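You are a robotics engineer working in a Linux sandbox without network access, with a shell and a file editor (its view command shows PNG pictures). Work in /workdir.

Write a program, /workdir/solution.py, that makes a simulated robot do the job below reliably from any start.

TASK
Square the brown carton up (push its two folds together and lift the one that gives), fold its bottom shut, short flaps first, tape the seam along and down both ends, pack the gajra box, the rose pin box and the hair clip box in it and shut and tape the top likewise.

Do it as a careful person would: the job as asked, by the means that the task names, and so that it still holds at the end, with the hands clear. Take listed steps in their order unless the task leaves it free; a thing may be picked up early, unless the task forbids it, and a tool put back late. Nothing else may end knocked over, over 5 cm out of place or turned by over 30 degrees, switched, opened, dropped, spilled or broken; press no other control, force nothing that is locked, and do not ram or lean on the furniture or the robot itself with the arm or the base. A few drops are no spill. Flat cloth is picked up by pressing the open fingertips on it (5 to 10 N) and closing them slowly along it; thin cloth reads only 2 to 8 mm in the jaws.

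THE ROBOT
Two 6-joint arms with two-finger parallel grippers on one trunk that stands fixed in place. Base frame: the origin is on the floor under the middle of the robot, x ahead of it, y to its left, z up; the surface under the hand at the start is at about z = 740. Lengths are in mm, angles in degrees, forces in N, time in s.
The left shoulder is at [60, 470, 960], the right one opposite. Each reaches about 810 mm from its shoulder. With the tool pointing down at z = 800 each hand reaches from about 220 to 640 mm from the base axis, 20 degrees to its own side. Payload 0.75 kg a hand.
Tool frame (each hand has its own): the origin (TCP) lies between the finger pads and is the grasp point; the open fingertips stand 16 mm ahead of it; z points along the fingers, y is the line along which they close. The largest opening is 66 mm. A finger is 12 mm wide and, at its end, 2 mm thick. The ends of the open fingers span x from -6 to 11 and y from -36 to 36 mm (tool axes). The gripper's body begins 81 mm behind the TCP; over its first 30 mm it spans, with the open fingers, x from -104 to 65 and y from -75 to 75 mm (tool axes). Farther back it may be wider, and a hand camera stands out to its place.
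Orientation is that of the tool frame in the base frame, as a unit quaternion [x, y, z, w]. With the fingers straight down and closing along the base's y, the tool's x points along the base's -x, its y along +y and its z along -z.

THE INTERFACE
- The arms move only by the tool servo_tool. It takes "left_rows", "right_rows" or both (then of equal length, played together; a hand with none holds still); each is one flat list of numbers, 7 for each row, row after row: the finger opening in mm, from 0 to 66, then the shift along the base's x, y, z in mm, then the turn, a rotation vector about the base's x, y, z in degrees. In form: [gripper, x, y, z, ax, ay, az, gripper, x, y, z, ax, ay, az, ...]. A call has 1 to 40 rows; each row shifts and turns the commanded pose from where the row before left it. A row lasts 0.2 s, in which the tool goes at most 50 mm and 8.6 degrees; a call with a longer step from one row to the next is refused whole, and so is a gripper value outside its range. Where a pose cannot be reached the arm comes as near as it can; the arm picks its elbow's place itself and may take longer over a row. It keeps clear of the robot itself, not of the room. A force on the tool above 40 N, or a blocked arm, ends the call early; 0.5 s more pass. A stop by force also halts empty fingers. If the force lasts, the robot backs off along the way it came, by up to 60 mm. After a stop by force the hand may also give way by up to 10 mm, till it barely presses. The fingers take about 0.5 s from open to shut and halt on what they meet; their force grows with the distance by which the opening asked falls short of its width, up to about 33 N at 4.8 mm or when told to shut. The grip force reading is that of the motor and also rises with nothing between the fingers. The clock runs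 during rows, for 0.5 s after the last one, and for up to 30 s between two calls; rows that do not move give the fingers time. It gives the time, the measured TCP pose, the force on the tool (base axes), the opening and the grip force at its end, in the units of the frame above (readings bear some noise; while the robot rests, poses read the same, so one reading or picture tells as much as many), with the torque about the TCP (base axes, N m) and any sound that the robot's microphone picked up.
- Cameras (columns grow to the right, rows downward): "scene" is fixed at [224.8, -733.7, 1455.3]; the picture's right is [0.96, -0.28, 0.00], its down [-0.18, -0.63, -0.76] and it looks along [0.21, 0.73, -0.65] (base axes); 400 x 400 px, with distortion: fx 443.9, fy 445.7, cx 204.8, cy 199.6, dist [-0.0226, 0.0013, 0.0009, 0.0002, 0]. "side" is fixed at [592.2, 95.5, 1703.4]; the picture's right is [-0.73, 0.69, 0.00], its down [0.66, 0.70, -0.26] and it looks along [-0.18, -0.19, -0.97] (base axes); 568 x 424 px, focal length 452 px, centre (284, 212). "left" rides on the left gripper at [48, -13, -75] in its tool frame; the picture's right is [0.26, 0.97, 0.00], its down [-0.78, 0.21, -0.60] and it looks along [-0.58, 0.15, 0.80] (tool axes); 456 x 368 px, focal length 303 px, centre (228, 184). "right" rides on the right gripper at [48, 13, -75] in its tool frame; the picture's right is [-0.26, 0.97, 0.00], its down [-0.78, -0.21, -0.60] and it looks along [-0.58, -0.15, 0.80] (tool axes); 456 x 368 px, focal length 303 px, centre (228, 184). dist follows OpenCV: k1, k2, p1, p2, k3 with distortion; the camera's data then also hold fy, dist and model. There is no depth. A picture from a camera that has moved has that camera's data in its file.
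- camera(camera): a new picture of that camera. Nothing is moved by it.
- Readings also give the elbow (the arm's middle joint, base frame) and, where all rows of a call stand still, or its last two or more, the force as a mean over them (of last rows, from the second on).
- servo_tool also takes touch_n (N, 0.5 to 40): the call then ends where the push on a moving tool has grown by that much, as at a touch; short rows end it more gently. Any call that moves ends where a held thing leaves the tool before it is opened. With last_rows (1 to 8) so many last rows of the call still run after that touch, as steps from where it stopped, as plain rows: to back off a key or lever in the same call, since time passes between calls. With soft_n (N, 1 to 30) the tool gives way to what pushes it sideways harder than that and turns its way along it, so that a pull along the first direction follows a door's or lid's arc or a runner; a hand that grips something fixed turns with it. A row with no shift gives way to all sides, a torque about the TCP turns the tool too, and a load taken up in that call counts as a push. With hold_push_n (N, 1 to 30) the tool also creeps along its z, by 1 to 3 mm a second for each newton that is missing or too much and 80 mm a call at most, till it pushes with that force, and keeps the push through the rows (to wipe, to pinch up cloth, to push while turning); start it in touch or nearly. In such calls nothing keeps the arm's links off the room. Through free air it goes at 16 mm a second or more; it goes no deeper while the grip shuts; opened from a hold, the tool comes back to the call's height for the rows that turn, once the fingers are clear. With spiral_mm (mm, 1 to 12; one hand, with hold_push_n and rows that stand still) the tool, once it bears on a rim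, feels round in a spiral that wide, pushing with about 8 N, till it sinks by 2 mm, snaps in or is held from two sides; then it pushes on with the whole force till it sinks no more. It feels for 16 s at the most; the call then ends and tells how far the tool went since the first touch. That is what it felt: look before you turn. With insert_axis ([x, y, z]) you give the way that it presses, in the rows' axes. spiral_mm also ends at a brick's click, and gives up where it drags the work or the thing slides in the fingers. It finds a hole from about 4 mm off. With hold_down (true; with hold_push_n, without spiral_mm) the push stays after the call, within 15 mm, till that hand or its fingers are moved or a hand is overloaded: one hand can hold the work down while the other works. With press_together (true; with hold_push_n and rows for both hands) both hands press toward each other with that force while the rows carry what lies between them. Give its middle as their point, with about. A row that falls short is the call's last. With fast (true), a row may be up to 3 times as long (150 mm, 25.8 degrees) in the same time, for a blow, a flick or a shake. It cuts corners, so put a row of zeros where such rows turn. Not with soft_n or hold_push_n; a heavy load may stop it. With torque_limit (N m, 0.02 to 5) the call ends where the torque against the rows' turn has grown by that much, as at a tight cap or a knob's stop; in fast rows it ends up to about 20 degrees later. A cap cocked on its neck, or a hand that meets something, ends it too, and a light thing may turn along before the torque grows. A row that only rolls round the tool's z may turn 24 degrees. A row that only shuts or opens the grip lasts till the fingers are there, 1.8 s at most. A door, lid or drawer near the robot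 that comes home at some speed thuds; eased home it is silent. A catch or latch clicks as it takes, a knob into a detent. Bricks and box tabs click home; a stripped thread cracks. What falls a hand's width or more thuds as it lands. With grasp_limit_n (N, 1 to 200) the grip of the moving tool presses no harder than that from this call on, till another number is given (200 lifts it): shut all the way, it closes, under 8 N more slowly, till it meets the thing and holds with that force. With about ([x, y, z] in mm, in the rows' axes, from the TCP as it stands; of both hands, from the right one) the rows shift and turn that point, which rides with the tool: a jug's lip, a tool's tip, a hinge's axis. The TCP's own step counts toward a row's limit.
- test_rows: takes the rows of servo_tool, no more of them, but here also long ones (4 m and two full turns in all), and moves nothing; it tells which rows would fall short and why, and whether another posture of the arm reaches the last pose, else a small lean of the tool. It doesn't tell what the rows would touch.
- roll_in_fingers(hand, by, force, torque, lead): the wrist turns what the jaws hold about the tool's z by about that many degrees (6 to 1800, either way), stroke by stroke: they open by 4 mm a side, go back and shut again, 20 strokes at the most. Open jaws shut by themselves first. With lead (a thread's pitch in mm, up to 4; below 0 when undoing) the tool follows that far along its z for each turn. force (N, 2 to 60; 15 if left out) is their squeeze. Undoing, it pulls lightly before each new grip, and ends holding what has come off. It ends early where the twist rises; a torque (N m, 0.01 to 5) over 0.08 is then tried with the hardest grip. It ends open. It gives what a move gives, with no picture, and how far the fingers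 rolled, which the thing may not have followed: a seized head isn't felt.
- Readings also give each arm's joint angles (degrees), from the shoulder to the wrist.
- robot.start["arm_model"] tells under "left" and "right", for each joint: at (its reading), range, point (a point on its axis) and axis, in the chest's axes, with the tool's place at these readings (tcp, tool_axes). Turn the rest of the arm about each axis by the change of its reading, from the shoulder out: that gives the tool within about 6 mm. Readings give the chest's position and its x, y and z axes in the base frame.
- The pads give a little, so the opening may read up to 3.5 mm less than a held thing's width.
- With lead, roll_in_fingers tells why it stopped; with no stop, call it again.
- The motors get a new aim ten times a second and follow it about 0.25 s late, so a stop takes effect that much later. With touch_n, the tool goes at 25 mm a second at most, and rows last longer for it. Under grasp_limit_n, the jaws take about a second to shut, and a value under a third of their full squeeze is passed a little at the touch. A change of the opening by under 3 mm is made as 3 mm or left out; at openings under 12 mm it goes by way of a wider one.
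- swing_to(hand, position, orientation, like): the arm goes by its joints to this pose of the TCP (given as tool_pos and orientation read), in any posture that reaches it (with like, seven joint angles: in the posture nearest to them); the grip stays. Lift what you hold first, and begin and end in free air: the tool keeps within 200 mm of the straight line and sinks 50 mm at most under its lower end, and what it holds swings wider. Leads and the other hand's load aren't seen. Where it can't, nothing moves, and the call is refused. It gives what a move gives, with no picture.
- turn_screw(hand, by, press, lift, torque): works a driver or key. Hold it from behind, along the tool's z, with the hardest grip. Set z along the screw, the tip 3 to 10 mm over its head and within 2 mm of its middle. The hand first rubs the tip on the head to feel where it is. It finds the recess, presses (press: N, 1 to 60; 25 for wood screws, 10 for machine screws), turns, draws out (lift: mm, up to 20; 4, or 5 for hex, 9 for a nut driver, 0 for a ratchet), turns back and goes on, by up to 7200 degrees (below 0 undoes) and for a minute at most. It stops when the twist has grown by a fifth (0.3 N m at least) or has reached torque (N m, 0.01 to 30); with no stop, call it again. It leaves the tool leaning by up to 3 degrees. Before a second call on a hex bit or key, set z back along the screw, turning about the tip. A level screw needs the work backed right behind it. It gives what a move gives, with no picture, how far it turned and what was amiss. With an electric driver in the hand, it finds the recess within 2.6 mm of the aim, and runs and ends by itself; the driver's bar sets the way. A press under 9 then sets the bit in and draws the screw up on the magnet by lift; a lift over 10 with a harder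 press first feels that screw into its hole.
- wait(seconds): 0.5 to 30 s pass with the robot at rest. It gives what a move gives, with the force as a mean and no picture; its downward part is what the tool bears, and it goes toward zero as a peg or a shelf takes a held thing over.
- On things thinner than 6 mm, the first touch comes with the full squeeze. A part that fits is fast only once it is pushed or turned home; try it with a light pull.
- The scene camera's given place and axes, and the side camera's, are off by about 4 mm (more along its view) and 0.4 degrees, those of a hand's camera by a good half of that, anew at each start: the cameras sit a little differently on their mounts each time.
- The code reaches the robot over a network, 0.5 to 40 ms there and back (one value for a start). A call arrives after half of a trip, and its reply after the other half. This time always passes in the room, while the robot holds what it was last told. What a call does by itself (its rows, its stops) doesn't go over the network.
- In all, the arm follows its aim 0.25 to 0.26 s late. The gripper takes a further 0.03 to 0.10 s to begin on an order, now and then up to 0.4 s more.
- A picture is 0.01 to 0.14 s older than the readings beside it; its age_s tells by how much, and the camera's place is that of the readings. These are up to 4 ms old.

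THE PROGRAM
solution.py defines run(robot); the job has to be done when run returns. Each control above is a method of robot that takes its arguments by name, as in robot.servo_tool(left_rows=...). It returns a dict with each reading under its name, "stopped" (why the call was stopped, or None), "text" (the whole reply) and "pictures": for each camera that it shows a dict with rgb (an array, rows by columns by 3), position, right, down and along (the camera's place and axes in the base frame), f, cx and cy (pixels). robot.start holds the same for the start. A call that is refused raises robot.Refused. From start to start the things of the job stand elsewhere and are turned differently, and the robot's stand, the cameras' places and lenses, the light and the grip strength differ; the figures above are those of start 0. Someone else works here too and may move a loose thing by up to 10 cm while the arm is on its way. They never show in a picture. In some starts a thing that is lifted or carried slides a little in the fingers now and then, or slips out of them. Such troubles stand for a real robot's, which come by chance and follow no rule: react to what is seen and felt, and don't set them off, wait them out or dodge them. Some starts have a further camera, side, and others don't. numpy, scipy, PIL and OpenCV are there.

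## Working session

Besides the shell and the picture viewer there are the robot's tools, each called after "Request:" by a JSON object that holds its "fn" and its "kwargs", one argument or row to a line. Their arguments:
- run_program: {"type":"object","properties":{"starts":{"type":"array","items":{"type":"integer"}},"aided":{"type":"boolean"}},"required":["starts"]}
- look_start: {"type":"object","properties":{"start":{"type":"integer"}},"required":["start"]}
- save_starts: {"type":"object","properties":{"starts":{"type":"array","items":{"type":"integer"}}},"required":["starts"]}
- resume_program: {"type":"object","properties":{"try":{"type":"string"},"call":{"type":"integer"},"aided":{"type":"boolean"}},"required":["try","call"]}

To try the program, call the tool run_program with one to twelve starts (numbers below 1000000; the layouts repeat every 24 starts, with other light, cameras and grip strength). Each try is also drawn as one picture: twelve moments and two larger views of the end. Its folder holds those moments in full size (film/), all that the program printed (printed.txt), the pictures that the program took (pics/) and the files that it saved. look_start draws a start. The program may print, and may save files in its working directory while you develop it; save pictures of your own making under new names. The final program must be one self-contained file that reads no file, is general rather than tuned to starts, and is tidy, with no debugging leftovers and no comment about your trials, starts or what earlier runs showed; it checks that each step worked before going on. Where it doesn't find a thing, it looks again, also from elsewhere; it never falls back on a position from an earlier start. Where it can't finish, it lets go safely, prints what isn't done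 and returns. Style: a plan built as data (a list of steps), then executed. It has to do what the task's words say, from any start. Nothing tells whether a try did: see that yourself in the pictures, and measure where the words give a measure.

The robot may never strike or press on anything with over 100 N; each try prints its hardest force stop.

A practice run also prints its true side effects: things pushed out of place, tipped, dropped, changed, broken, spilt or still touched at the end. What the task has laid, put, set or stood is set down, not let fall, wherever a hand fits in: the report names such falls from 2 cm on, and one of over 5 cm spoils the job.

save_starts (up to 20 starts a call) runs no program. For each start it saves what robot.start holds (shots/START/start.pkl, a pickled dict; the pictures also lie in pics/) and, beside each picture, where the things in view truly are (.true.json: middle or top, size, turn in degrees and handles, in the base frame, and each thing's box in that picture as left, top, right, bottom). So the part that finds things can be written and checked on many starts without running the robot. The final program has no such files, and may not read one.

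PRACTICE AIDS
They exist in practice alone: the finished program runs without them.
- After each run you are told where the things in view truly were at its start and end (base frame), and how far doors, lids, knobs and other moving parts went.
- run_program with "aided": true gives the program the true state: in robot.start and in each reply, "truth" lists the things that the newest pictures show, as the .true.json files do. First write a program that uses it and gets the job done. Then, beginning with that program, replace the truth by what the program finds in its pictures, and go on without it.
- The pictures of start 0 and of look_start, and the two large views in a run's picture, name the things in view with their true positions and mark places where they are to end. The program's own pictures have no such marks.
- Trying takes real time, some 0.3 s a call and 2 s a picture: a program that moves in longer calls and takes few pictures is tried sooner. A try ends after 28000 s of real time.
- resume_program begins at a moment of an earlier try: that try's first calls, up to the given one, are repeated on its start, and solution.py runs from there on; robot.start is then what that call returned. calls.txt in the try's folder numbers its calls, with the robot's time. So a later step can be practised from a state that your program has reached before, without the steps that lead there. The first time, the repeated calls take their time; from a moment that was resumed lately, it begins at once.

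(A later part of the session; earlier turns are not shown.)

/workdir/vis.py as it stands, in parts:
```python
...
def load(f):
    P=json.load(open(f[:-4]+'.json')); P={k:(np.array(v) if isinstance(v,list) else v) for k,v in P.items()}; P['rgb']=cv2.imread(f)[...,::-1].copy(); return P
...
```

View /workdir/m.png

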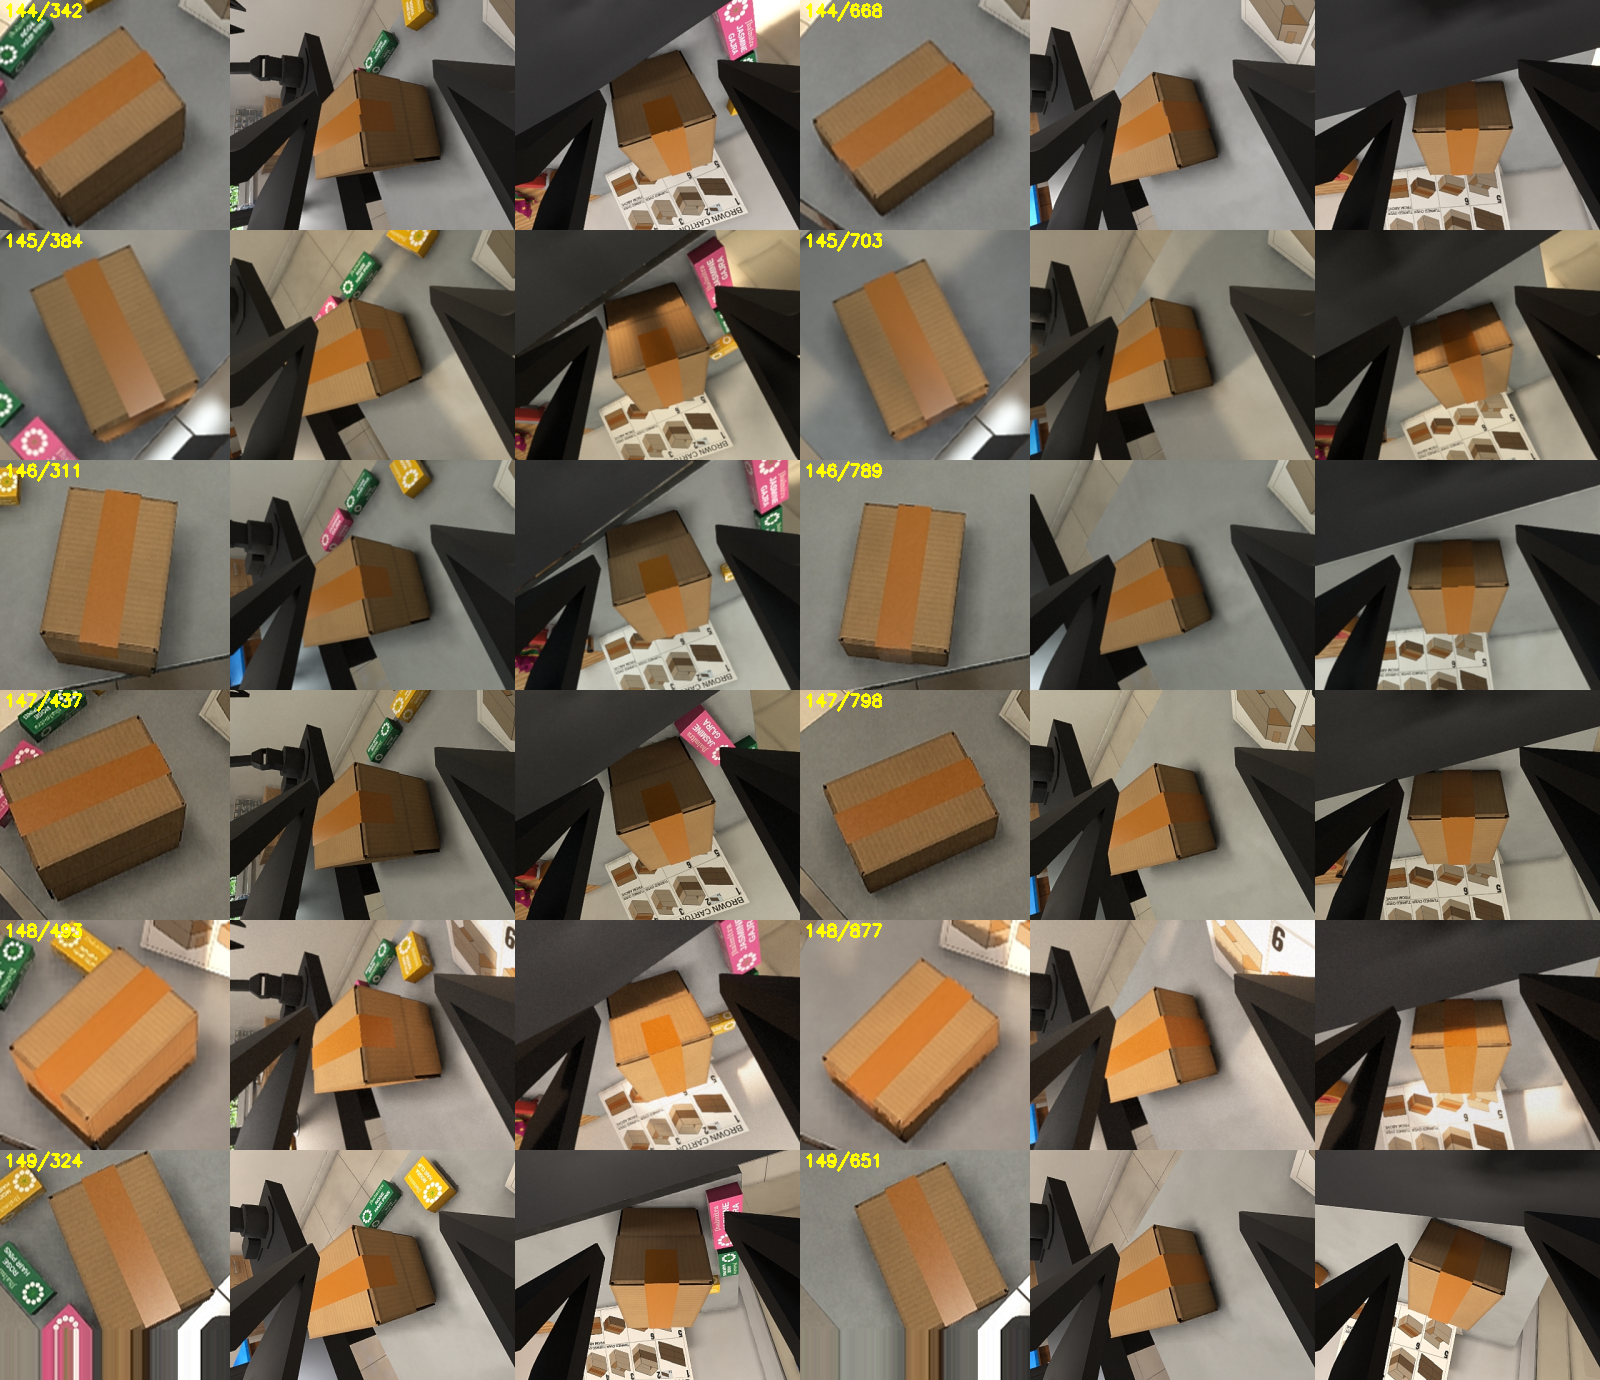

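View /workdir/m2.png

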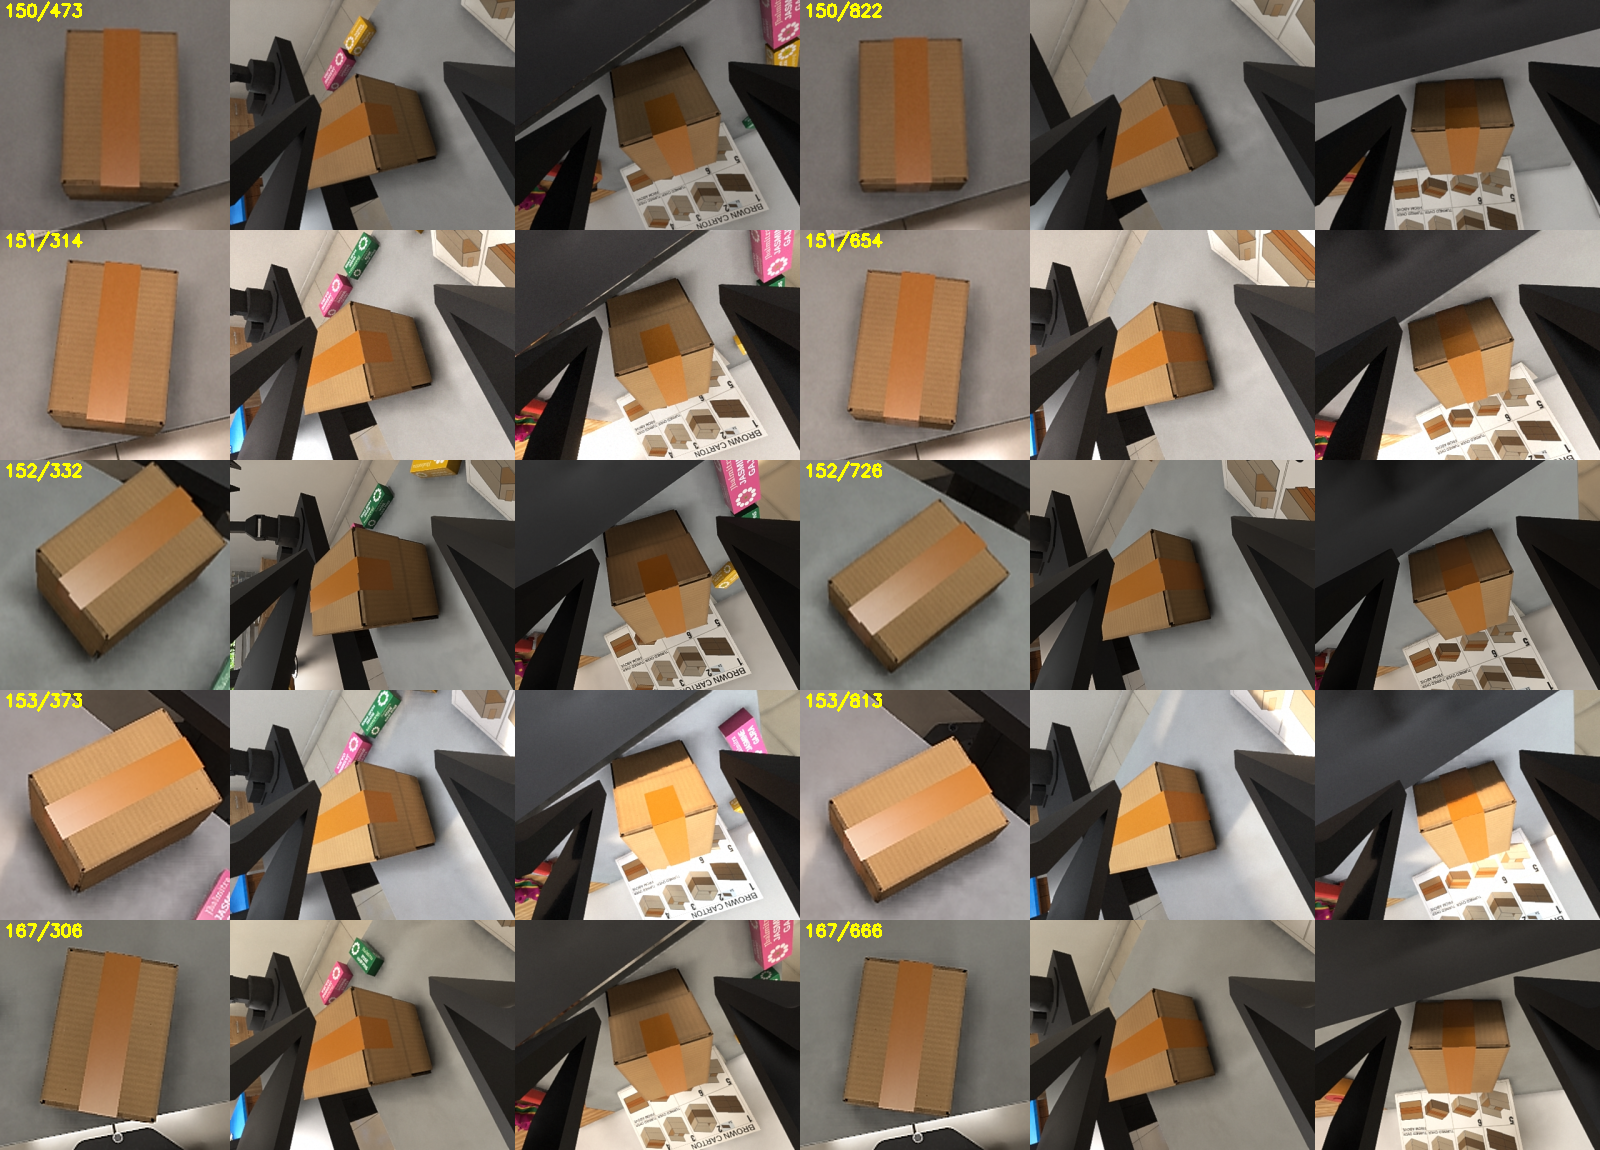

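View /workdir/m3.png

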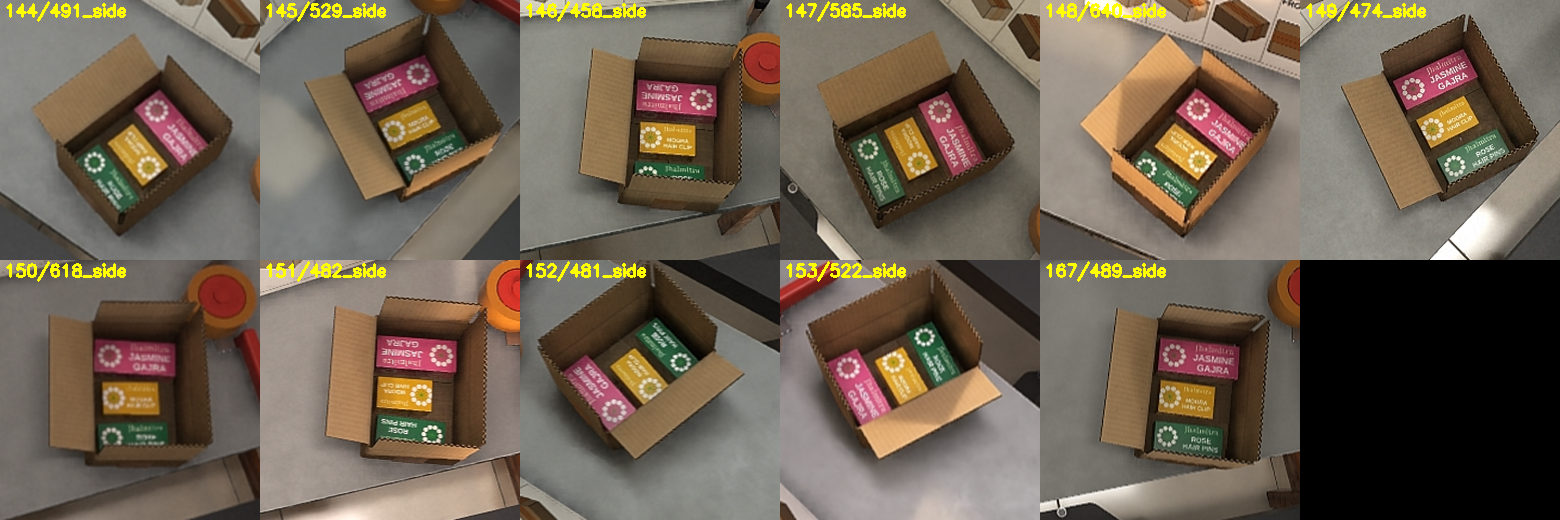

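```bash
cd /workdir && grep -n -i "stopped" runs/140_start166/calls.txt | cut -c1-260 | head -20; sed -n 255,300p runs/140_start166/calls.txt | cut -c1-200; ls runs/140_start166/pics | grep png | awk -F_ '$1>240 && $1<460' | tr '\n' ' '
```

```text
255 628.0 s servo_tool
256 628.0 s camera
257 628.0 s camera
258 644.7 s servo_tool
259 646.0 s servo_tool
260 647.3 s servo_tool
261 649.4 s servo_tool
262 653.4 s servo_tool
263 654.7 s servo_tool
264 656.0 s servo_tool
265 657.3 s servo_tool
266 657.3 s camera
267 657.4 s camera
268 674.1 s servo_tool
269 675.5 s servo_tool
270 676.8 s servo_tool
271 678.9 s servo_tool
272 682.5 s servo_tool
273 683.8 s servo_tool
274 685.1 s servo_tool
275 686.4 s servo_tool
276 686.4 s camera
277 686.5 s camera
278 703.0 s servo_tool
279 704.5 s servo_tool
280 705.8 s servo_tool
281 708.0 s servo_tool
282 711.5 s servo_tool
283 712.8 s servo_tool
284 714.1 s servo_tool
285 715.5 s servo_tool
286 715.5 s camera
287 715.5 s camera
288 731.5 s servo_tool
289 732.9 s servo_tool
290 734.2 s servo_tool
291 736.4 s servo_tool
292 740.3 s servo_tool
293 741.6 s servo_tool
294 743.0 s servo_tool
295 744.3 s servo_tool
296 744.3 s camera
297 744.3 s camera
298 762.0 s servo_tool
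299 763.6 s servo_tool
300 764.9 s servo_tool
241_scene.png 243_right.png 244_side.png 245_scene.png 248_side.png 249_scene.png 265_side.png 266_scene.png 276_side.png 277_scene.png 286_side.png 287_scene.png 296_side.png 297_scene.png 306_side.png 307_scene.png 316_side.png 317_scene.png 326_side.png 327_scene.png 336_side.png 337_scene.png 346_side.png 347_scene.png 356_side.png 357_scene.png 367_side.png 368_scene.png 369_side.png 370_scene.png 378_side.png 379_scene.png 380_side.png 381_scene.png 382_left.png 383_side.png 384_scene.png 386_side.png 387_scene.png 399_left.png 401_left.png 414_side.png 415_scene.png 418_side.png 419_scene.png 420_left.png 
```

```bash
cd /workdir && grep -n "class Gun" -A62 src/shapes.py; grep -n "def find_gun" -B62 -A30 src/eyes.py; cat src/moves.py
```

```text
82:class Gun(Thing):
83-    """The tape gun, its nose toward yaw. Roll is 0 where it lies hub up, 90 standing on the tape and 180 hub down."""
84-    roll: int = 0
85-
86-    def axes(self):
87-        return rot(Z, self.yaw) @ rot(Y, {0: 0, 90: -21, 180: -4}[self.roll]) @ rot(X, -self.roll)
88-
89-    def point(self, *local):
90-        return self.at(z=TABLE + 29 + 20 * sin(self.roll)) + vec(*local) @ self.axes().T
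91-
92-    def apart(self, other):
93-        turn = abs(wrap(self.yaw - other.yaw)) + abs(self.roll - other.roll)
94-        return np.hypot(self.x - other.x, self.y - other.y) + turn
95-
96-    def blocks(self):
97-        """The handle, the roll, the nose and the side plate."""
98-        parts = (((-89, -18, 0), (128, 22, 36)), ((35, 8.5, 0), (104, 104, 58)), ((115, -35, 0), (76, 56, 56)),
99-                 ((20, -16, -27), (130, 48, 4)))
100-        return [Block(self.point(*centre), self.axes(), size) for centre, size in parts]
101-
102-    def patches(self, eye):
103-        side = np.sign((eye - self.point(0, 0, 0)) @ self.axes()[:, 2])
104-        ring, axle = np.array([az(a) for a in range(0, 390, 30)]), vec(35, 8.5, 2)
105-        disc = np.array([[ring[0], *ring[i:i + 3]] for i in range(0, 12, 2)])
106-        band = np.array([[a + Z, b + Z, b - Z, a - Z] for a, b in zip(ring, ring[1:])])
107-        hub, roll = axle + disc * 38 + Z * 25 * side, axle + np.r_[band, disc + Z * side] * (54, 54, 24)
108-        plate = [(None, self.point([(-45, -40, -27), (-45, 8, -27), (55, 28, -27), (155, -58, -27)]))]
109-        red = np.r_[self.blocks()[0].faces(), self.point(*hub)]
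110-        return plate * int(side < 0) + [("red", red), ("tape", self.point(*roll))]
111-
112-
113-@dataclass
114-class Nose(Thing):
115-    """The taped nose of the hanging gun. It travels toward yaw and the handle leans that way. The roller lies aside
116-    to the left of x, y, z, and the nose is swung to the left."""
117-    z: float
118-    lean: float
119-    aside: float = 0.0
120-    swing: float = 0.0
121-
122-    def axes(self):
123-        return gun_axes(az(self.yaw), self.lean) @ rot(Y, -self.swing)
124-
125-    def faces(self):
126-        rim = np.array([vec(-100, 5, 0)] + [az(a) * 12.5 for a in range(-85, 96, 30)] + [vec(-100, 15, 0)])
127-        band = np.array([[a + Z * 24, b + Z * 24, b - Z * 24, a - Z * 24] for a, b in zip(rim, rim[1:])])
128-        return self.at(0, self.aside, self.z) + band @ self.axes().T
129-
130-
131-class Leaflet(Thing):
132-    """The leaning sheet, given by the middle of its foot, with yaw pointing to its back."""
133-
134-    def axes(self):
135-        return rot(Z, self.yaw) @ rot(Y, 36)
136-
137-    def blocks(self):
138-        return [Block(self.at() + self.axes() @ vec(60, 0, 164), self.axes(), (120, 420, 328))]
139-
140-    @staticmethod
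141-    def is_blank(across, up):
142-        """Whether the sheet shows bare paper at these places, and none of its eight drawings."""
143-        drawn = (np.abs(np.abs(np.abs(across) - 102) - 51) < 40) & (np.abs(np.abs(up - 126) - 62) < 32)
144-        return (np.abs(across) < 210) & (up > 0) & ~drawn
195-        self.decoys = np.concatenate(faces)
196-        for view in views:
197-            self.distrust(view)
198-
199-    def views(self):
200-        return [self.view(camera) for camera in self.fixed]
201-
202-    def find_leaflet(self, views):
203-        """Finds the pattern of its paper, which is brighter than the table."""
204-        along, across, up = np.arange(470, 760, 3.0), np.arange(-620, 280, 8.0), np.arange(-30, 296, 12.0)
205-        blank = np.float32(Leaflet.is_blank(np.arange(-30, 31) * 8, up[:, None]))
206-        papers = [np.clip(((view.log - view.white).min(axis=2) - 0.14) / 0.08, -1, 1) * view.clear for view in views]
207-        found = []
208-        for yaw in range(-12, 13, 2):
209-            grid, slope = floor_grid(yaw, along, across), Leaflet(0, 0, yaw).axes()[:, 2]
210-            score = sum(cv2.matchTemplate(view.sample(paper, grid + slope * height), row[None], cv2.TM_CCORR)
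211-                        for height, row in zip(up, blank - blank.mean()) for view, paper in zip(views, papers))
212-            i, j = np.unravel_index(score.argmax(), score.shape)
213-            found.append((score.max(), *grid[i, j + 30, :2], yaw))
214-        return Leaflet(*max(found)[1:])
215-
216-    def find_edge(self, views, yaw, along, across, things, faint=0):
217-        """How far toward yaw the table's top goes or, with only faint edges in sight, how far it can be seen."""
218-        grid, strength, seen = floor_grid(yaw, along, across), 0, 0
219-        bare = np.all([block.distance(grid) > 22 for thing in things for block in thing.blocks()], axis=0)
220-        for view in views:
221-            layers = np.dstack([view.log, view.clear * (np.ptp(view.log - view.white, axis=2) < 0.35)])
222-            near, far = (np.mean([view.sample(layers, grid + az(yaw) * d * side) for d in (3, 8, 13)], axis=0)
223-                         for side in (-1, 1))
224-            step, known = (far - near)[..., :3], (near[..., 3] > 0.9) & (far[..., 3] > 0.6)
225-            step = np.dstack([np.clip(step.mean(axis=2), -0.2, 0.2), 4 * np.clip(np.diff(step, axis=2), -0.05, 0.05)])
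226-            step = cv2.blur(step * (known & bare)[..., None], (15, 1))
227-            strength, seen = strength + np.linalg.norm(step, axis=2).sum(axis=1), seen + known.mean(axis=1)
228-        strength = np.maximum(strength - np.median(strength), 0)
229-        if strength.max() < faint:
230-            return along[seen >= 0.2 * seen.max()][-1]
231-        first = np.argmax(strength > 0.7 * strength.max())
232-        return along[first + np.argmax(strength[first:first + 5])]
233-
234-    def search(self, views, things, region, keys=POSE):
235-        """The best of these shapes anywhere in a region of the table, or None."""
236-        xs, ys = np.arange(*region[0], 6.0), np.arange(*region[1], 6.0)
237-        size = things[0].corners()
238-        grid = floor_grid(0, xs, ys, size[:, 2].mean())
239-        seen = sum(view.sample(np.maximum(view.evidence(things[0].colour()), 0), grid) for view in views)
240-        seen = cv2.GaussianBlur(seen, (0, 0), size[:, :2].std(axis=0).mean() / 10)
241-        i, j = np.unravel_index(seen.argmax(), seen.shape)
242-        starts = [replace(thing, x=xs[i] + thing.x, y=ys[j] + thing.y) for thing in things]
243-        match = Match(views, starts[0], 110)
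244-        found = max((match.climb(start, 16, 4, keys, pull=0) for start in starts), key=match.score)
245-        found = self.refine(views, found, keys)
246-        for view in views if len(views) > 1 else ():
247-            found = found or self.search([view], things, region, keys)
248-        return found
249-
250-    def refine(self, views, thing, keys=POSE, step=4):
251-        """The pose near the given one, or None where the thing is not seen there."""
252-        match = Match(views, thing, 25 + 6 * step)
253-        found = match.climb(thing, step, keys=keys)
254-        share, area = match.share(found)
255-        return found if share > 0.55 and area > 1200 else None
256-
257:    def find_gun(self, views, rolls, carton):
258-        """The gun with any of these rolls, on the right half of the table or else on the left. The fixed cameras
259-        alone will do only if there are two and they show enough of its handle to tell how it is turned."""
260-        for view in views:
261-            hidden = cv2.dilate(view.outline(carton.faces()), np.ones((3, 3))) > 0
262-            view.doubt.update(red=hidden, tape=view.doubt["tape"] | hidden)
263-        guesses = [Gun(*-Gun(0, 0, yaw, roll).point(*reddest, 0)[:2], yaw, roll)
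264-                   for yaw, roll, reddest in product(range(-150, 181, 30), rolls, ((35, 8), (-80, -18)))]
265-        regions = (((-690, -280), 0.75), ((-760, -230), 0.65), ((-230, 300), 0.75))
266-        close, likely = [[view] for view in views if view.camera == "right"], {}
267-        for some, (region, least) in product([views] * (len(views) > 1) + close, regions):
268-            found = self.search(some, guesses, ((200, 760), region))
269-            share, area = Match(some, found, 10).share(found) if found else (0, 0)
270-            if share > least and area > 4000:
271-                handle = found.point([(-105, -18, 0), (-135, -18, 0)])
272-                if any(view.sample(view.evidence("red"), handle).max() > 0 for view in some):
273-                    return found
274-                likely[area] = found
275-        return likely[max(likely)] if likely and close else None
276-
277-    def has_moved(self, thing):
278-        match = Match(self.views(), thing, 100)
279-        share, area = match.share(thing)
280-        return area > 1200 and (share < 0.3 or match.climb(thing, 8, 2, pull=2).apart(thing) > 15)
281-
282-    def out_of_view(self, hand):
283-        """A resting pose in which the arm hides little of the table."""
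284-        grid, options = floor_grid(0, np.arange(250, 620, 20), np.arange(-600, 250, 20), 780), []
285-        for waist in (-40, -20, 0, 20):
286-            q = vec(waist, -22, 112, 0, 90, 0)
287-            views = [View(camera, self.rig.robot.start["pictures"][camera]) for camera in self.fixed]


# ---------------------------------------------------------------- planning free moves


def clearance(ways, blocks, opening=None, load=None):
    """The least distance of a hand, and of the points it carries, from some blocks."""
    points = []
    for way in ways:
        opening = opening if way.grip is None else way.grip
        local = hand_points(opening or 0) if load is None else np.r_[hand_points(opening or 0), load]
        points.append(way.tip + local @ way.R.T)
    return min([block.distance(np.concatenate(points)).min() for block in blocks], default=np.inf)


def ease(hand, ways, blocks, slack=0):
    """Up to 24 for a path that keeps off the arm's limits and the blocks; 0 where it cannot be taken."""
    room = min(clearance(densely(ways), blocks) + slack, 12)
    play = min(margin(hand, ways) + slack / 2, 12) if room > 0 else 0
    return room + play if play > 0 else 0


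def choose(hand, options, blocks=(), slack=0):
    """Of (cost, waypoints, result) options, the result that is easiest for its cost."""
    best = (-np.inf, None)
    for cost, ways, result in sorted(options, key=lambda option: option[0]):
        if 24 - cost <= best[0]:
            break
        value = ease(hand, ways, blocks, slack)
        if value and value - cost > best[0]:
            best = (value - cost, result)
    return best[1]


def joint_path(stops):
    """Joint angles in small steps through these postures."""
    path = []
    for a, b in zip(stops, stops[1:]):
        count = 1 + int(np.abs((b - a) / vec(4, 5, 5, 7, 7, 7)).max())
        path += [a + (b - a) * t for t in np.arange(1, count + 1) / count]
    return path


def route(hand, first, last, blocks, opening, load=None):
    """Postures to pass between two postures so as to keep clear of the blocks."""
    def lifted(q, height):
        tip, R = chain(hand, q)[:2]
        return joints(hand, tip + Z * height, R, q)

    def is_like(q, other):
        return np.all(np.abs(q - other)[3:] < 45) and q[4] < max(122, other[4] + 1)

    def room(path):
        return clearance([Way(*chain(hand, q)[:2]) for q in path], blocks, opening, load)

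    enough, best = min(25, room([first, last]) - 3), (-np.inf, [first, last])
    for up, over, back in sorted(product((0, 50, 110, 180), (0, 50, 110, 180), (0, 15, 35)),
                                 key=lambda option: option[0] + option[1] + 6 * option[2]):
        a, b = lifted(first, up), lifted(last, over)
        stops = [first, a, (a + b) / 2 - vec(0, back, 0, 0, 0, 0), b, last]
        if is_like(a, first) and is_like(b, last):
            best = max(best, (room(joint_path(stops)), stops), key=lambda option: option[0])
        if best[0] >= enough:
            break
    return best[1]


def touch_down(way):
    """Waypoints that ease a hand down onto something hard and then build up its push."""
    return ([way.shifted(Z * height, way.grip) for height in range(15, -1, -3)]
            + [way.shifted(0, way.grip, way.push * share) for share in (0.3, 0.65, 1)])


def viewpoint(hand, target, R, distance):
    """The waypoint from which a hand's camera has a place in the middle of its picture."""
    return Way(target - R @ (SIGHT[hand] * distance + LENS[hand]), R, 66)


def box_grip(box, tilt=0, along=0, side=0, depth=20):
    """The fingertips' pose for holding a box across its width."""
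    return Way(box.at(along, 0, box.foot + box.size[2] - depth), rot(az(box.yaw), side) @ leaning(az(box.yaw), tilt))


def in_hand(thing, way):
    """The corners of a thing that is gripped at a waypoint, in the tool's axes."""
    return (thing.corners() - way.tip) @ way.R


def carried(way, frame):
    """A function that gives the waypoint for other places of a frame (origin, axes) that is fixed to the hand."""
    tip, R = frame[1].T @ (way.tip - frame[0]), frame[1].T @ way.R
    return lambda origin, axes, **more: Way(origin + axes @ tip, axes @ R, **more)


def wall_frame(carton):
    """The frame of the long wall by which the carton is stood up and carried."""
    (hinge, out), k = carton.hinge("right"), carton.frame()[3]
    return hinge, np.column_stack([np.cross(out, k), out, k])


def gun_grip(gun):
    """The fingertips' pose for holding the lying gun by its handle."""
    tip, R = gun.at(-43, -18, TABLE + 3), rot(Z, gun.yaw) @ DOWN @ HALF_TURN
    roll = joints("right", tip, R)[5]
    return Way(tip, R @ rot(Z, np.clip(roll, -167, 167) - roll), 55)


def handle_grip(pad, yaw, roll, tilt, side=0):
    """The fingertips' pose that puts the pads at a place on the fallen gun's handle."""
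    R = rot(az(yaw), side) @ leaning(az(yaw), tilt) @ rot(Z, roll)
    return Way(pad + R[:, 2] * 20, R, 60)


def with_gun(way):
    """The nearest waypoint that the right arm reaches while it carries the gun."""
    wrist = way.tip - way.R[:, 2] * HAND - SHOULDER["right"]
    out, roll = np.hypot(*wrist[:2]), joints("right", way.tip, way.R)[5]
    shift = np.clip(out, 280, np.sqrt(575**2 - wrist[2]**2)) - out
    return Way(way.tip + level(wrist) * shift, way.R @ rot(Z, np.clip(roll, -160, 160) - roll), 0, GUN_WEIGHT)


def gun_axes(t, lean):
    """The axes of the gun hanging nose down, leaning toward the direction t in which it travels."""
    nose, flank = -Z * cos(lean) - t * sin(lean), np.cross(Z, t)
    return np.column_stack([nose, np.cross(flank, nose), flank])
```

```bash
cd /workdir && cat > t70.py <<'E'
import cv2,sys,json,numpy as np
d='runs/140_start166/pics/'
def proj(j,p):
    d=np.array(p)-np.array(j['position']); z=d@np.array(j['along'])
    return j['cx']+j['f']*(d@np.array(j['right']))/z, j['cy']+j['f']*(d@np.array(j['down']))/z, j['f']/z
ims=[]
for n in sys.argv[1:]:
    j=json.load(open(d+n+'.json'));u,v,sc=proj(j,(480,-280,780));r=int(230*sc)
    im=cv2.resize(cv2.getRectSubPix(cv2.imread(d+n+'.png'),(2*r,2*r),(float(u),float(v))),(400,400),interpolation=cv2.INTER_CUBIC)
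    cv2.putText(im,n,(4,16),0,0.55,(0,255,255),2);ims.append(im)
cv2.imwrite('m.png',np.vstack([np.hstack(ims[i:i+4]) for i in range(0,len(ims),4)]))
E
python3 t70.py 265_side 266_scene 306_side 307_scene 346_side 347_scene 356_side 357_scene 367_side 368_scene 378_side 379_scene; sed -n 232,256p runs/140_start166/calls.txt | tr '\n' ';'; cat src/dev.py; cat b.py
```

```text
232 561.6 s servo_tool;233 565.5 s servo_tool;234 566.8 s servo_tool;235 568.2 s servo_tool;236 568.2 s camera;237 568.2 s camera;238 585.8 s servo_tool;239 587.0 s servo_tool;240 588.3 s servo_tool;241 590.4 s servo_tool;242 594.4 s servo_tool;243 595.7 s servo_tool;244 597.0 s servo_tool;245 598.3 s servo_tool;246 598.4 s camera;247 598.4 s camera;248 615.5 s servo_tool;249 616.6 s servo_tool;250 617.9 s servo_tool;251 620.1 s servo_tool;252 624.0 s servo_tool;253 625.3 s servo_tool;254 626.6 s servo_tool;255 628.0 s servo_tool;256 628.0 s camera;
import pickle, builtins, traceback, time, json
np.set_printoptions(precision=0,suppress=True,linewidth=200)
_LOG=open('log.txt','a')
def print(*a,**k): builtins.print(*a,file=_LOG,flush=True,**k)
TRUTH={}; SHOTS=[]; SNAPS=[]; OPT=globals().get('OPT',{})
class Spy:
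    def __init__(s,robot): s.r=robot; s.start=robot.start; s.Refused=robot.Refused; s.last=robot.start; s.n=OPT.get('call',0); s.take(robot.start)
    def take(s,r):
        for t in r.get('truth',[]): TRUTH[t['name']]=t; t['n']=s.n
        if 'left_tool_pos' in r: s.last=r
        for k in r:
            if 'out of reach' in k: print('   SHORT',k[:5],r[k][:130])
        if r.get('heard') and (OPT.get('verbose') or set(r['heard'].split(', '))-{'rip','snap'}): print('   HEARD',r['heard'].replace(', ',' '))
        if r.get('stopped'): print('   STOPPED',r['stopped'][:110])
        return r
    def __getattr__(s,name):
        if name.startswith('__'): raise AttributeError(name)
        def f(**kw):
            s.n+=1; r=s.take(getattr(s.r,name)(**kw))
            if name=='camera': SHOTS.append((s.n,kw['camera'],{k:v for k,v in s.last.items() if k not in('text','pictures','arm_model','truth')},dict(TRUTH)))
            return r
        return f
def true_carton(like):
    T=TRUTH
    if 'brown carton left wall' not in T or 'brown carton back wall' not in T: return None
    L,B=T['brown carton left wall'],T['brown carton back wall']; e=vec(*B['centre'])-vec(*B['pivot']); k=vec(*L['axis']); a=L['now']
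    pl=vec(*L['pivot']); pb=vec(*B['pivot']); e=unit(e); c=2*vec(*L['centre'])-pl; s=unit(vec(*L['centre'])-pl)
    F=T.get('brown carton'); m=(vec(*F['centre'])+vec(*B['centre']))/2 if F and F.get('n')==B.get('n') else vec(*B['centre'])+(vec(*L['centre'])-pl)*np.sign((vec(*L['centre'])-pb)@(vec(*L['centre'])-pl))
    yaw=like.yaw+wrap(azimuth(e)-like.yaw,180); out=replace(like,x=m[0],y=m[1],yaw=yaw,shear=a if like.stance!='upright' else 180-a); out.z=m[2]; out.tilt=np.degrees(np.arccos(abs(k[2])))
    if like.stance!='lying':
        for n in('front','back','left','right'):
            f=T.get(f"brown carton {n} {'top' if like.stance=='upright' else 'bottom'} flap")
            if f: d=vec(*f['pivot'])-m; setattr(out,SIDES[int(round((azimuth(d)-yaw)/90))%4],f['now'])
    return out
def cs(c): return f"{c.x:.0f},{c.y:.0f},{c.yaw:.0f} sh{c.shear:.0f}"+(f" f{c.near:.0f},{c.right:.0f},{c.far:.0f},{c.left:.0f}" if c.stance!='lying' else '')
def truegun(R):
    from scipy.optimize import least_squares
    g=TRUTH['red tape gun']; cc=vec(*g['centre']); d=cc-vec(*g['handles'][0]); G0=R@HALF_TURN@DOWN
    G=rmat(least_squares(lambda w:np.r_[rmat(w)@G0@vec(93.7,17.8,0)-d,(np.degrees(np.arccos((rmat(w)@G0)[2,2]))-g['tilt'])*1.5,.3*w@G0[:,0]],vec(0,0,0)).x)@G0
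    return cc+G@vec(141.5,-50.5,0),G,G0
def status(job):
    rig=job.rig; o=f"[{rig.reading['time_s']:.0f}|{rig.robot.n}]"
    for h in HANDS:
        p,R=rig.pose(h)
        if h in job.rests and np.linalg.norm(p-job.rests[h].tip)<30: continue
        if h not in OPT.get('hands',HANDS): continue
        o+=f" {h[0].upper()}{p.round().astype(int)} e{(p-rig.goal[h].tip).round().astype(int)} F{rig.force(h).round().astype(int)} g{rig.width(h):.1f}"+(f" lag{lag:.0f}" if (lag:=np.linalg.norm(rig.sent[h][0]-p+R[:,2]*TIP))>25 else '')
    c=job.carton and true_carton(job.carton)
    if c: o+=' T '+cs(c)+(f' tilt{c.tilt:.0f}' if 1.5<c.tilt<88.5 else '')
    g=TRUTH.get('red tape gun')
    if g and g['tilt']>25 and job.carton:
        r,G,G0=truegun(rig.pose('right')[1]); r=r-c.at(z=c.top()); t=az(c.yaw)
        o+=f" roller{vec(r@t,r@az(c.yaw-90),r[2])} lean{np.degrees(np.arctan2(-G[:,0]@t,-G[2,0])):.0f} sw{np.degrees(np.arcsin(G[:,0]@np.cross(t,Z))):.0f} tw{np.degrees(np.arcsin(G[:,2]@t)):.0f} rel{rvec(G.T@G0)} in{(rig.pose('right')[0]-truegun(rig.pose('right')[1])[0])@G}"
    return o.replace('[ ','[').replace('  ',' ').replace('  ',' ')
def wrap_method(cls,name,after):
    f=getattr(cls,name)
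    def g(s,*a,**k):
        r=f(s,*a,**k); after(s,r,*a,**k); return r
    setattr(cls,name,g)
def _fc(s,r,*a,**k):
    c=true_carton(r)
    if c and (OPT.get('all') or r.apart(c)>8 or abs(r.shear-c.shear)>6 or max(abs(r.left-c.left),abs(r.right-c.right))>15): print(f"  carton {cs(r)} err {r.x-c.x:.0f},{r.y-c.y:.0f},{r.yaw-c.yaw:.0f} T {cs(c)}")
def _th(name,r,tag):
    t=TRUTH.get(name)
    if t and r and not OPT.get('all') and np.hypot(r.x-t['centre'][0],r.y-t['centre'][1])+abs(wrap(r.yaw-t['yaw'],180))<7: return
    if t and r: print(f"  {tag} {name[:5]} {r.x:.0f},{r.y:.0f},{r.yaw:.0f} err {r.x-t['centre'][0]:.0f},{r.y-t['centre'][1]:.0f},{wrap(r.yaw-t['yaw'],180):.0f}")
    else: print(' ',tag,name,r and (round(r.x),round(r.y),round(r.yaw)))
wrap_method(Job,'find_carton',_fc)
wrap_method(Job,'find_flaps',_fc)
wrap_method(Job,'find_stance',lambda s,r:_fc(s,s.carton))
def _hm(s,thing):
    match=Match(s.views(),thing,100); share,area=match.share(thing); d=match.climb(thing,8,2,pull=2).apart(thing)
    if share<.6 or d>8: print(f'  moved? {type(thing).__name__} share {share:.2f} area {area:.0f} d {d:.0f}')
    return area>1200 and (share<0.3 or d>15)
Eyes.has_moved=_hm
wrap_method(Job,'find_box',lambda s,r,n,*a:_th(n,r,'box'))
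wrap_method(Job,'find_gun',lambda s,r,*a:_th('red tape gun',r,'gun'))
wrap_method(Eyes,'close_look',lambda s,r,h,t:_th(getattr(t,'name','red tape gun'),r,'close '+h))
def _cal(s,r):
    print(f"  table {s.front:.0f},{s.edge:.0f} leaflet {s.leaflet.x:.0f},{s.leaflet.y:.0f} carton {cs(s.carton)} T {cs(true_carton(s.carton)) if true_carton(s.carton) else ''}",*[np.array2string(v,precision=1) for v in [*s.rig.zero.values()]])
wrap_method(Job,'take_stock',lambda s,r,v:_cal(s,r))
JOB=[]; NT=[]; STEP=[0]
for _n in('roll_top','roll_wall'): wrap_method(Job,_n,lambda s,r,*a,n=_n:print(' ',n,*[round(x) for x in a],'rips',r,s.rig.heard.replace('rip','R').replace('snap','S').replace(', ',''),f'g{s.rig.width("right"):.0f}'))
def _pic(s,r,*p,**k):
    if OPT.get('wp') and len(p)==2 and p[0][:2]==(136,36): [s.rig.robot.camera(camera=c) for c in s.eyes.fixed]
wrap_method(Job,'roll',_pic)
_sa=Eyes.sight_along
def _sight(s,c):
    f=_sa(s,c)
    def g(n):
        r=f(n); print('  nose',r and f'{r.aside:.0f},{r.z-n.z:.0f} sw{r.swing:.0f}',status(JOB[0]).split(' T ')[-1]); return r
    return g
Eyes.sight_along=_sight
_TR=open('trace.txt','w')
def _mv(s,r,**k):
    import sys
    f=sys._getframe(2); names=[]
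    while f and len(names)<2:
        if f.f_code.co_name not in('g','f','must','_checked','shift','<lambda>','execute'): names.append(f.f_code.co_name)
        f=f.f_back
    builtins.print(STEP[-1],'<'.join(names),status(JOB[0]),s.reading.get('heard',''),s.stop[:60],file=_TR,flush=True)
    if (OPT.get('verbose') or STEP[-1] in OPT.get('vs',())) and not k.get('free'):
        if OPT.get('verbose',0)>1: s.robot.camera(camera=OPT.get('cam','side'))
        print('  ',status(JOB[0]))
wrap_method(Rig,'move',_mv)
_move=Rig.move
def _checked(s,**kw):
    for h in HANDS:
        if h in kw and not kw.get('free'):
            ws=kw[h] if isinstance(kw[h],list) else [kw[h]]; mg=margin(h,[s.goal[h]]+ws,s.q[h])
            if mg<0: print('   margin',h,ws[-1].tip.round(),s.q[h].round(),'->',joints(h,ws[-1].tip,ws[-1].R,s.q[h]).round(),round(mg))
    return _move(s,**kw)
Rig.move=_checked
_st=View.stripe; STR={}
def _stripe(v,p,a):
    r=_st(v,p,a)
    if r is not None: k=tuple(p.round()); STR[k]=max(STR.get(k,0),r)
    return r
View.stripe=_stripe
_ct=Job.check_tape
def check_tape(s):
    STR.clear(); s.gaps+=list(s.carton.tape())*3*OPT.get('once',0)
    try: _ct(s)
    finally: print('  stripes',*[[int(100*STR.get(tuple(p.round()),-.01)) for p in ps] for ps in s.carton.tape().values()])
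SEALING[-1]=(check_tape,)
def flat(o):
    if isinstance(o,(Job,Rig,Eyes,Way,Block,Thing)): return ('@',type(o).__name__,{k:flat(v) for k,v in o.__dict__.items() if k not in('robot','reading','first') and not(k=='rig' and isinstance(o,Eyes))})
    if isinstance(o,dict): return {k:flat(v) for k,v in o.items()}
    if isinstance(o,(list,tuple)): return [flat(v) for v in o]
    return o
def unflat(o):
    if isinstance(o,tuple) and len(o)==3 and isinstance(o[0],str) and o[0]=='@':
        x=object.__new__(globals()[o[1]]); x.__dict__.update({k:unflat(v) for k,v in o[2].items()}); return x
    if isinstance(o,dict): return {k:unflat(v) for k,v in o.items()}
    if isinstance(o,list): return [unflat(v) for v in o]
    return o
def upgrade(job):
    e=job.eyes
    if 'doubt' in e.__dict__:
        e.brown={k:v['carton'] for k,v in e.__dict__.pop('doubt').items()}; e.decoys=np.zeros((0,4,3))
        if job.leaflet: e.set_decoys([],job.leaflet.faces(),[quad(vec(job.front+x,job.edge-y,TABLE),X*50,Y*50) for x,y in product(range(50,600,100),(860,960,1060))])
def run(robot):
    import zlib
    if OPT.get('states'): OPT.update(OPT['states'][min(OPT['states'],key=lambda t:abs(t-robot.start['time_s']))])
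    if OPT.get('noside') and int(robot.start['left_tool_pos'][0]*10)%OPT['noside']==0: robot.start['pictures'].pop('side',0); print('Trying NOSIDE')
    spy=Spy(robot); job=Job(spy); first=OPT.get('first',0); t0=time.time()
    if 'state' in OPT:
        st,T=pickle.loads(zlib.decompress(OPT['state'])); old=unflat(st); TRUTH.update(T)
        for k in('rig','eyes'): getattr(job,k).__dict__.update(old.__dict__.pop(k).__dict__)
        job.__dict__.update(old.__dict__); upgrade(job)
    JOB.append(job); i=-1; LAST=OPT.get('last',first+OPT.get('n',99)-1)
    class Done(BaseException): pass
    class Cap(BaseException): pass
    def snap(i): SNAPS.append((i,spy.last['time_s'],spy.n,zlib.compress(pickle.dumps((flat(job),TRUTH)))))
    skip=[first]
    def logged(i,action):
        def f(job,*a):
            if i<skip[0]: return
            skip[0]=0; snap(i); STEP.append(i)
            if i>LAST: raise Done
            print(f'== {i} {action.__name__} {" ".join(str(x)[:5] for x in a)} {status(job)}')
            try: action(job,*a)
            except Exception as e:
                tb=traceback.extract_tb(e.__traceback__); print('!! TROUBLE' if isinstance(e,Trouble) else '!! FAILED BUG '+repr(e),[f'{t.name}:{t.lineno}' for t in tb][1:][-4:])
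                spy.camera(camera=job.eyes.fixed[-1]); print('  ',status(job))
                NT.append(i)
                if OPT.get('plain') or len(NT)>=OPT.get('cap',4) or NT.count(i)>=OPT.get('cap1',3): raise Cap(str(e))
                raise
        return f
    try:
        for name,steps in PLAN:
            mine=[]
            for action,*a in steps: i+=1; mine.append((logged(i,action),*a))
            if not execute(job,name,mine): print('!! GAVE UP',name); break
        else: snap(i+1); print('== END',status(job),*job.unsure)
    except Done: print('== PAUSE',status(job))
    except (Exception,Cap) as e:
        tb=traceback.extract_tb(e.__traceback__); print('!! FAILED',repr(e),[f'{t.name}:{t.lineno}' for t in tb][-5:])
        for c in job.eyes.fixed: spy.camera(camera=c)
        print(status(job))
    print(f'real {time.time()-t0:.0f}s')
    pickle.dump((SNAPS,SHOTS),open('data.pkl','wb'))
#!/usr/bin/env python3
"""b.py [RUN[_startN] STEP] [k=v ...]: build the dev solution.py (resuming at a plan step)"""
import sys,pickle,glob
pos=[a for a in sys.argv[1:] if '=' not in a]; OPT={k:eval(v) for k,v in(a.split('=') for a in sys.argv[1:] if '=' in a)}
OPT['states']={}
for r,step in zip(pos[::2],pos[1::2]):
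    pass; d=glob.glob(f'runs/{int(r.split("_")[0]):03d}_'+('start'+r.split('_')[1] if '_' in r else '*'))[0]
    i,t,n,st=[s for s in pickle.load(open(d+'/data.pkl','rb'))[0] if s[0]==int(step.split('.')[0])][int((step+'.0').split('.')[1])]
    calls=[l.split() for l in open(d+'/calls.txt') if l[0].isdigit()]; c=[int(l[0]) for l in calls if abs(float(l[1])-t)<.06 and l[3] in('servo_tool','swing_to')][-1]
    OPT['states'][t]=dict(first=i+((i>=10)+(i>=26))*(int(r.split('_')[0])<108),state=st,call=c); print('try',d[5:],'call',c)
src=''.join(open(f'src/{f}.py').read() for f in('head','core','shapes','eyes','moves','job','main'))+f'\nOPT={OPT!r}\n'+open('src/dev.py').read()+(open(f"x{OPT['x']}.py").read() if 'x' in OPT else '')
open('solution.py','w').write(src); compile(src,'solution.py','exec')
```

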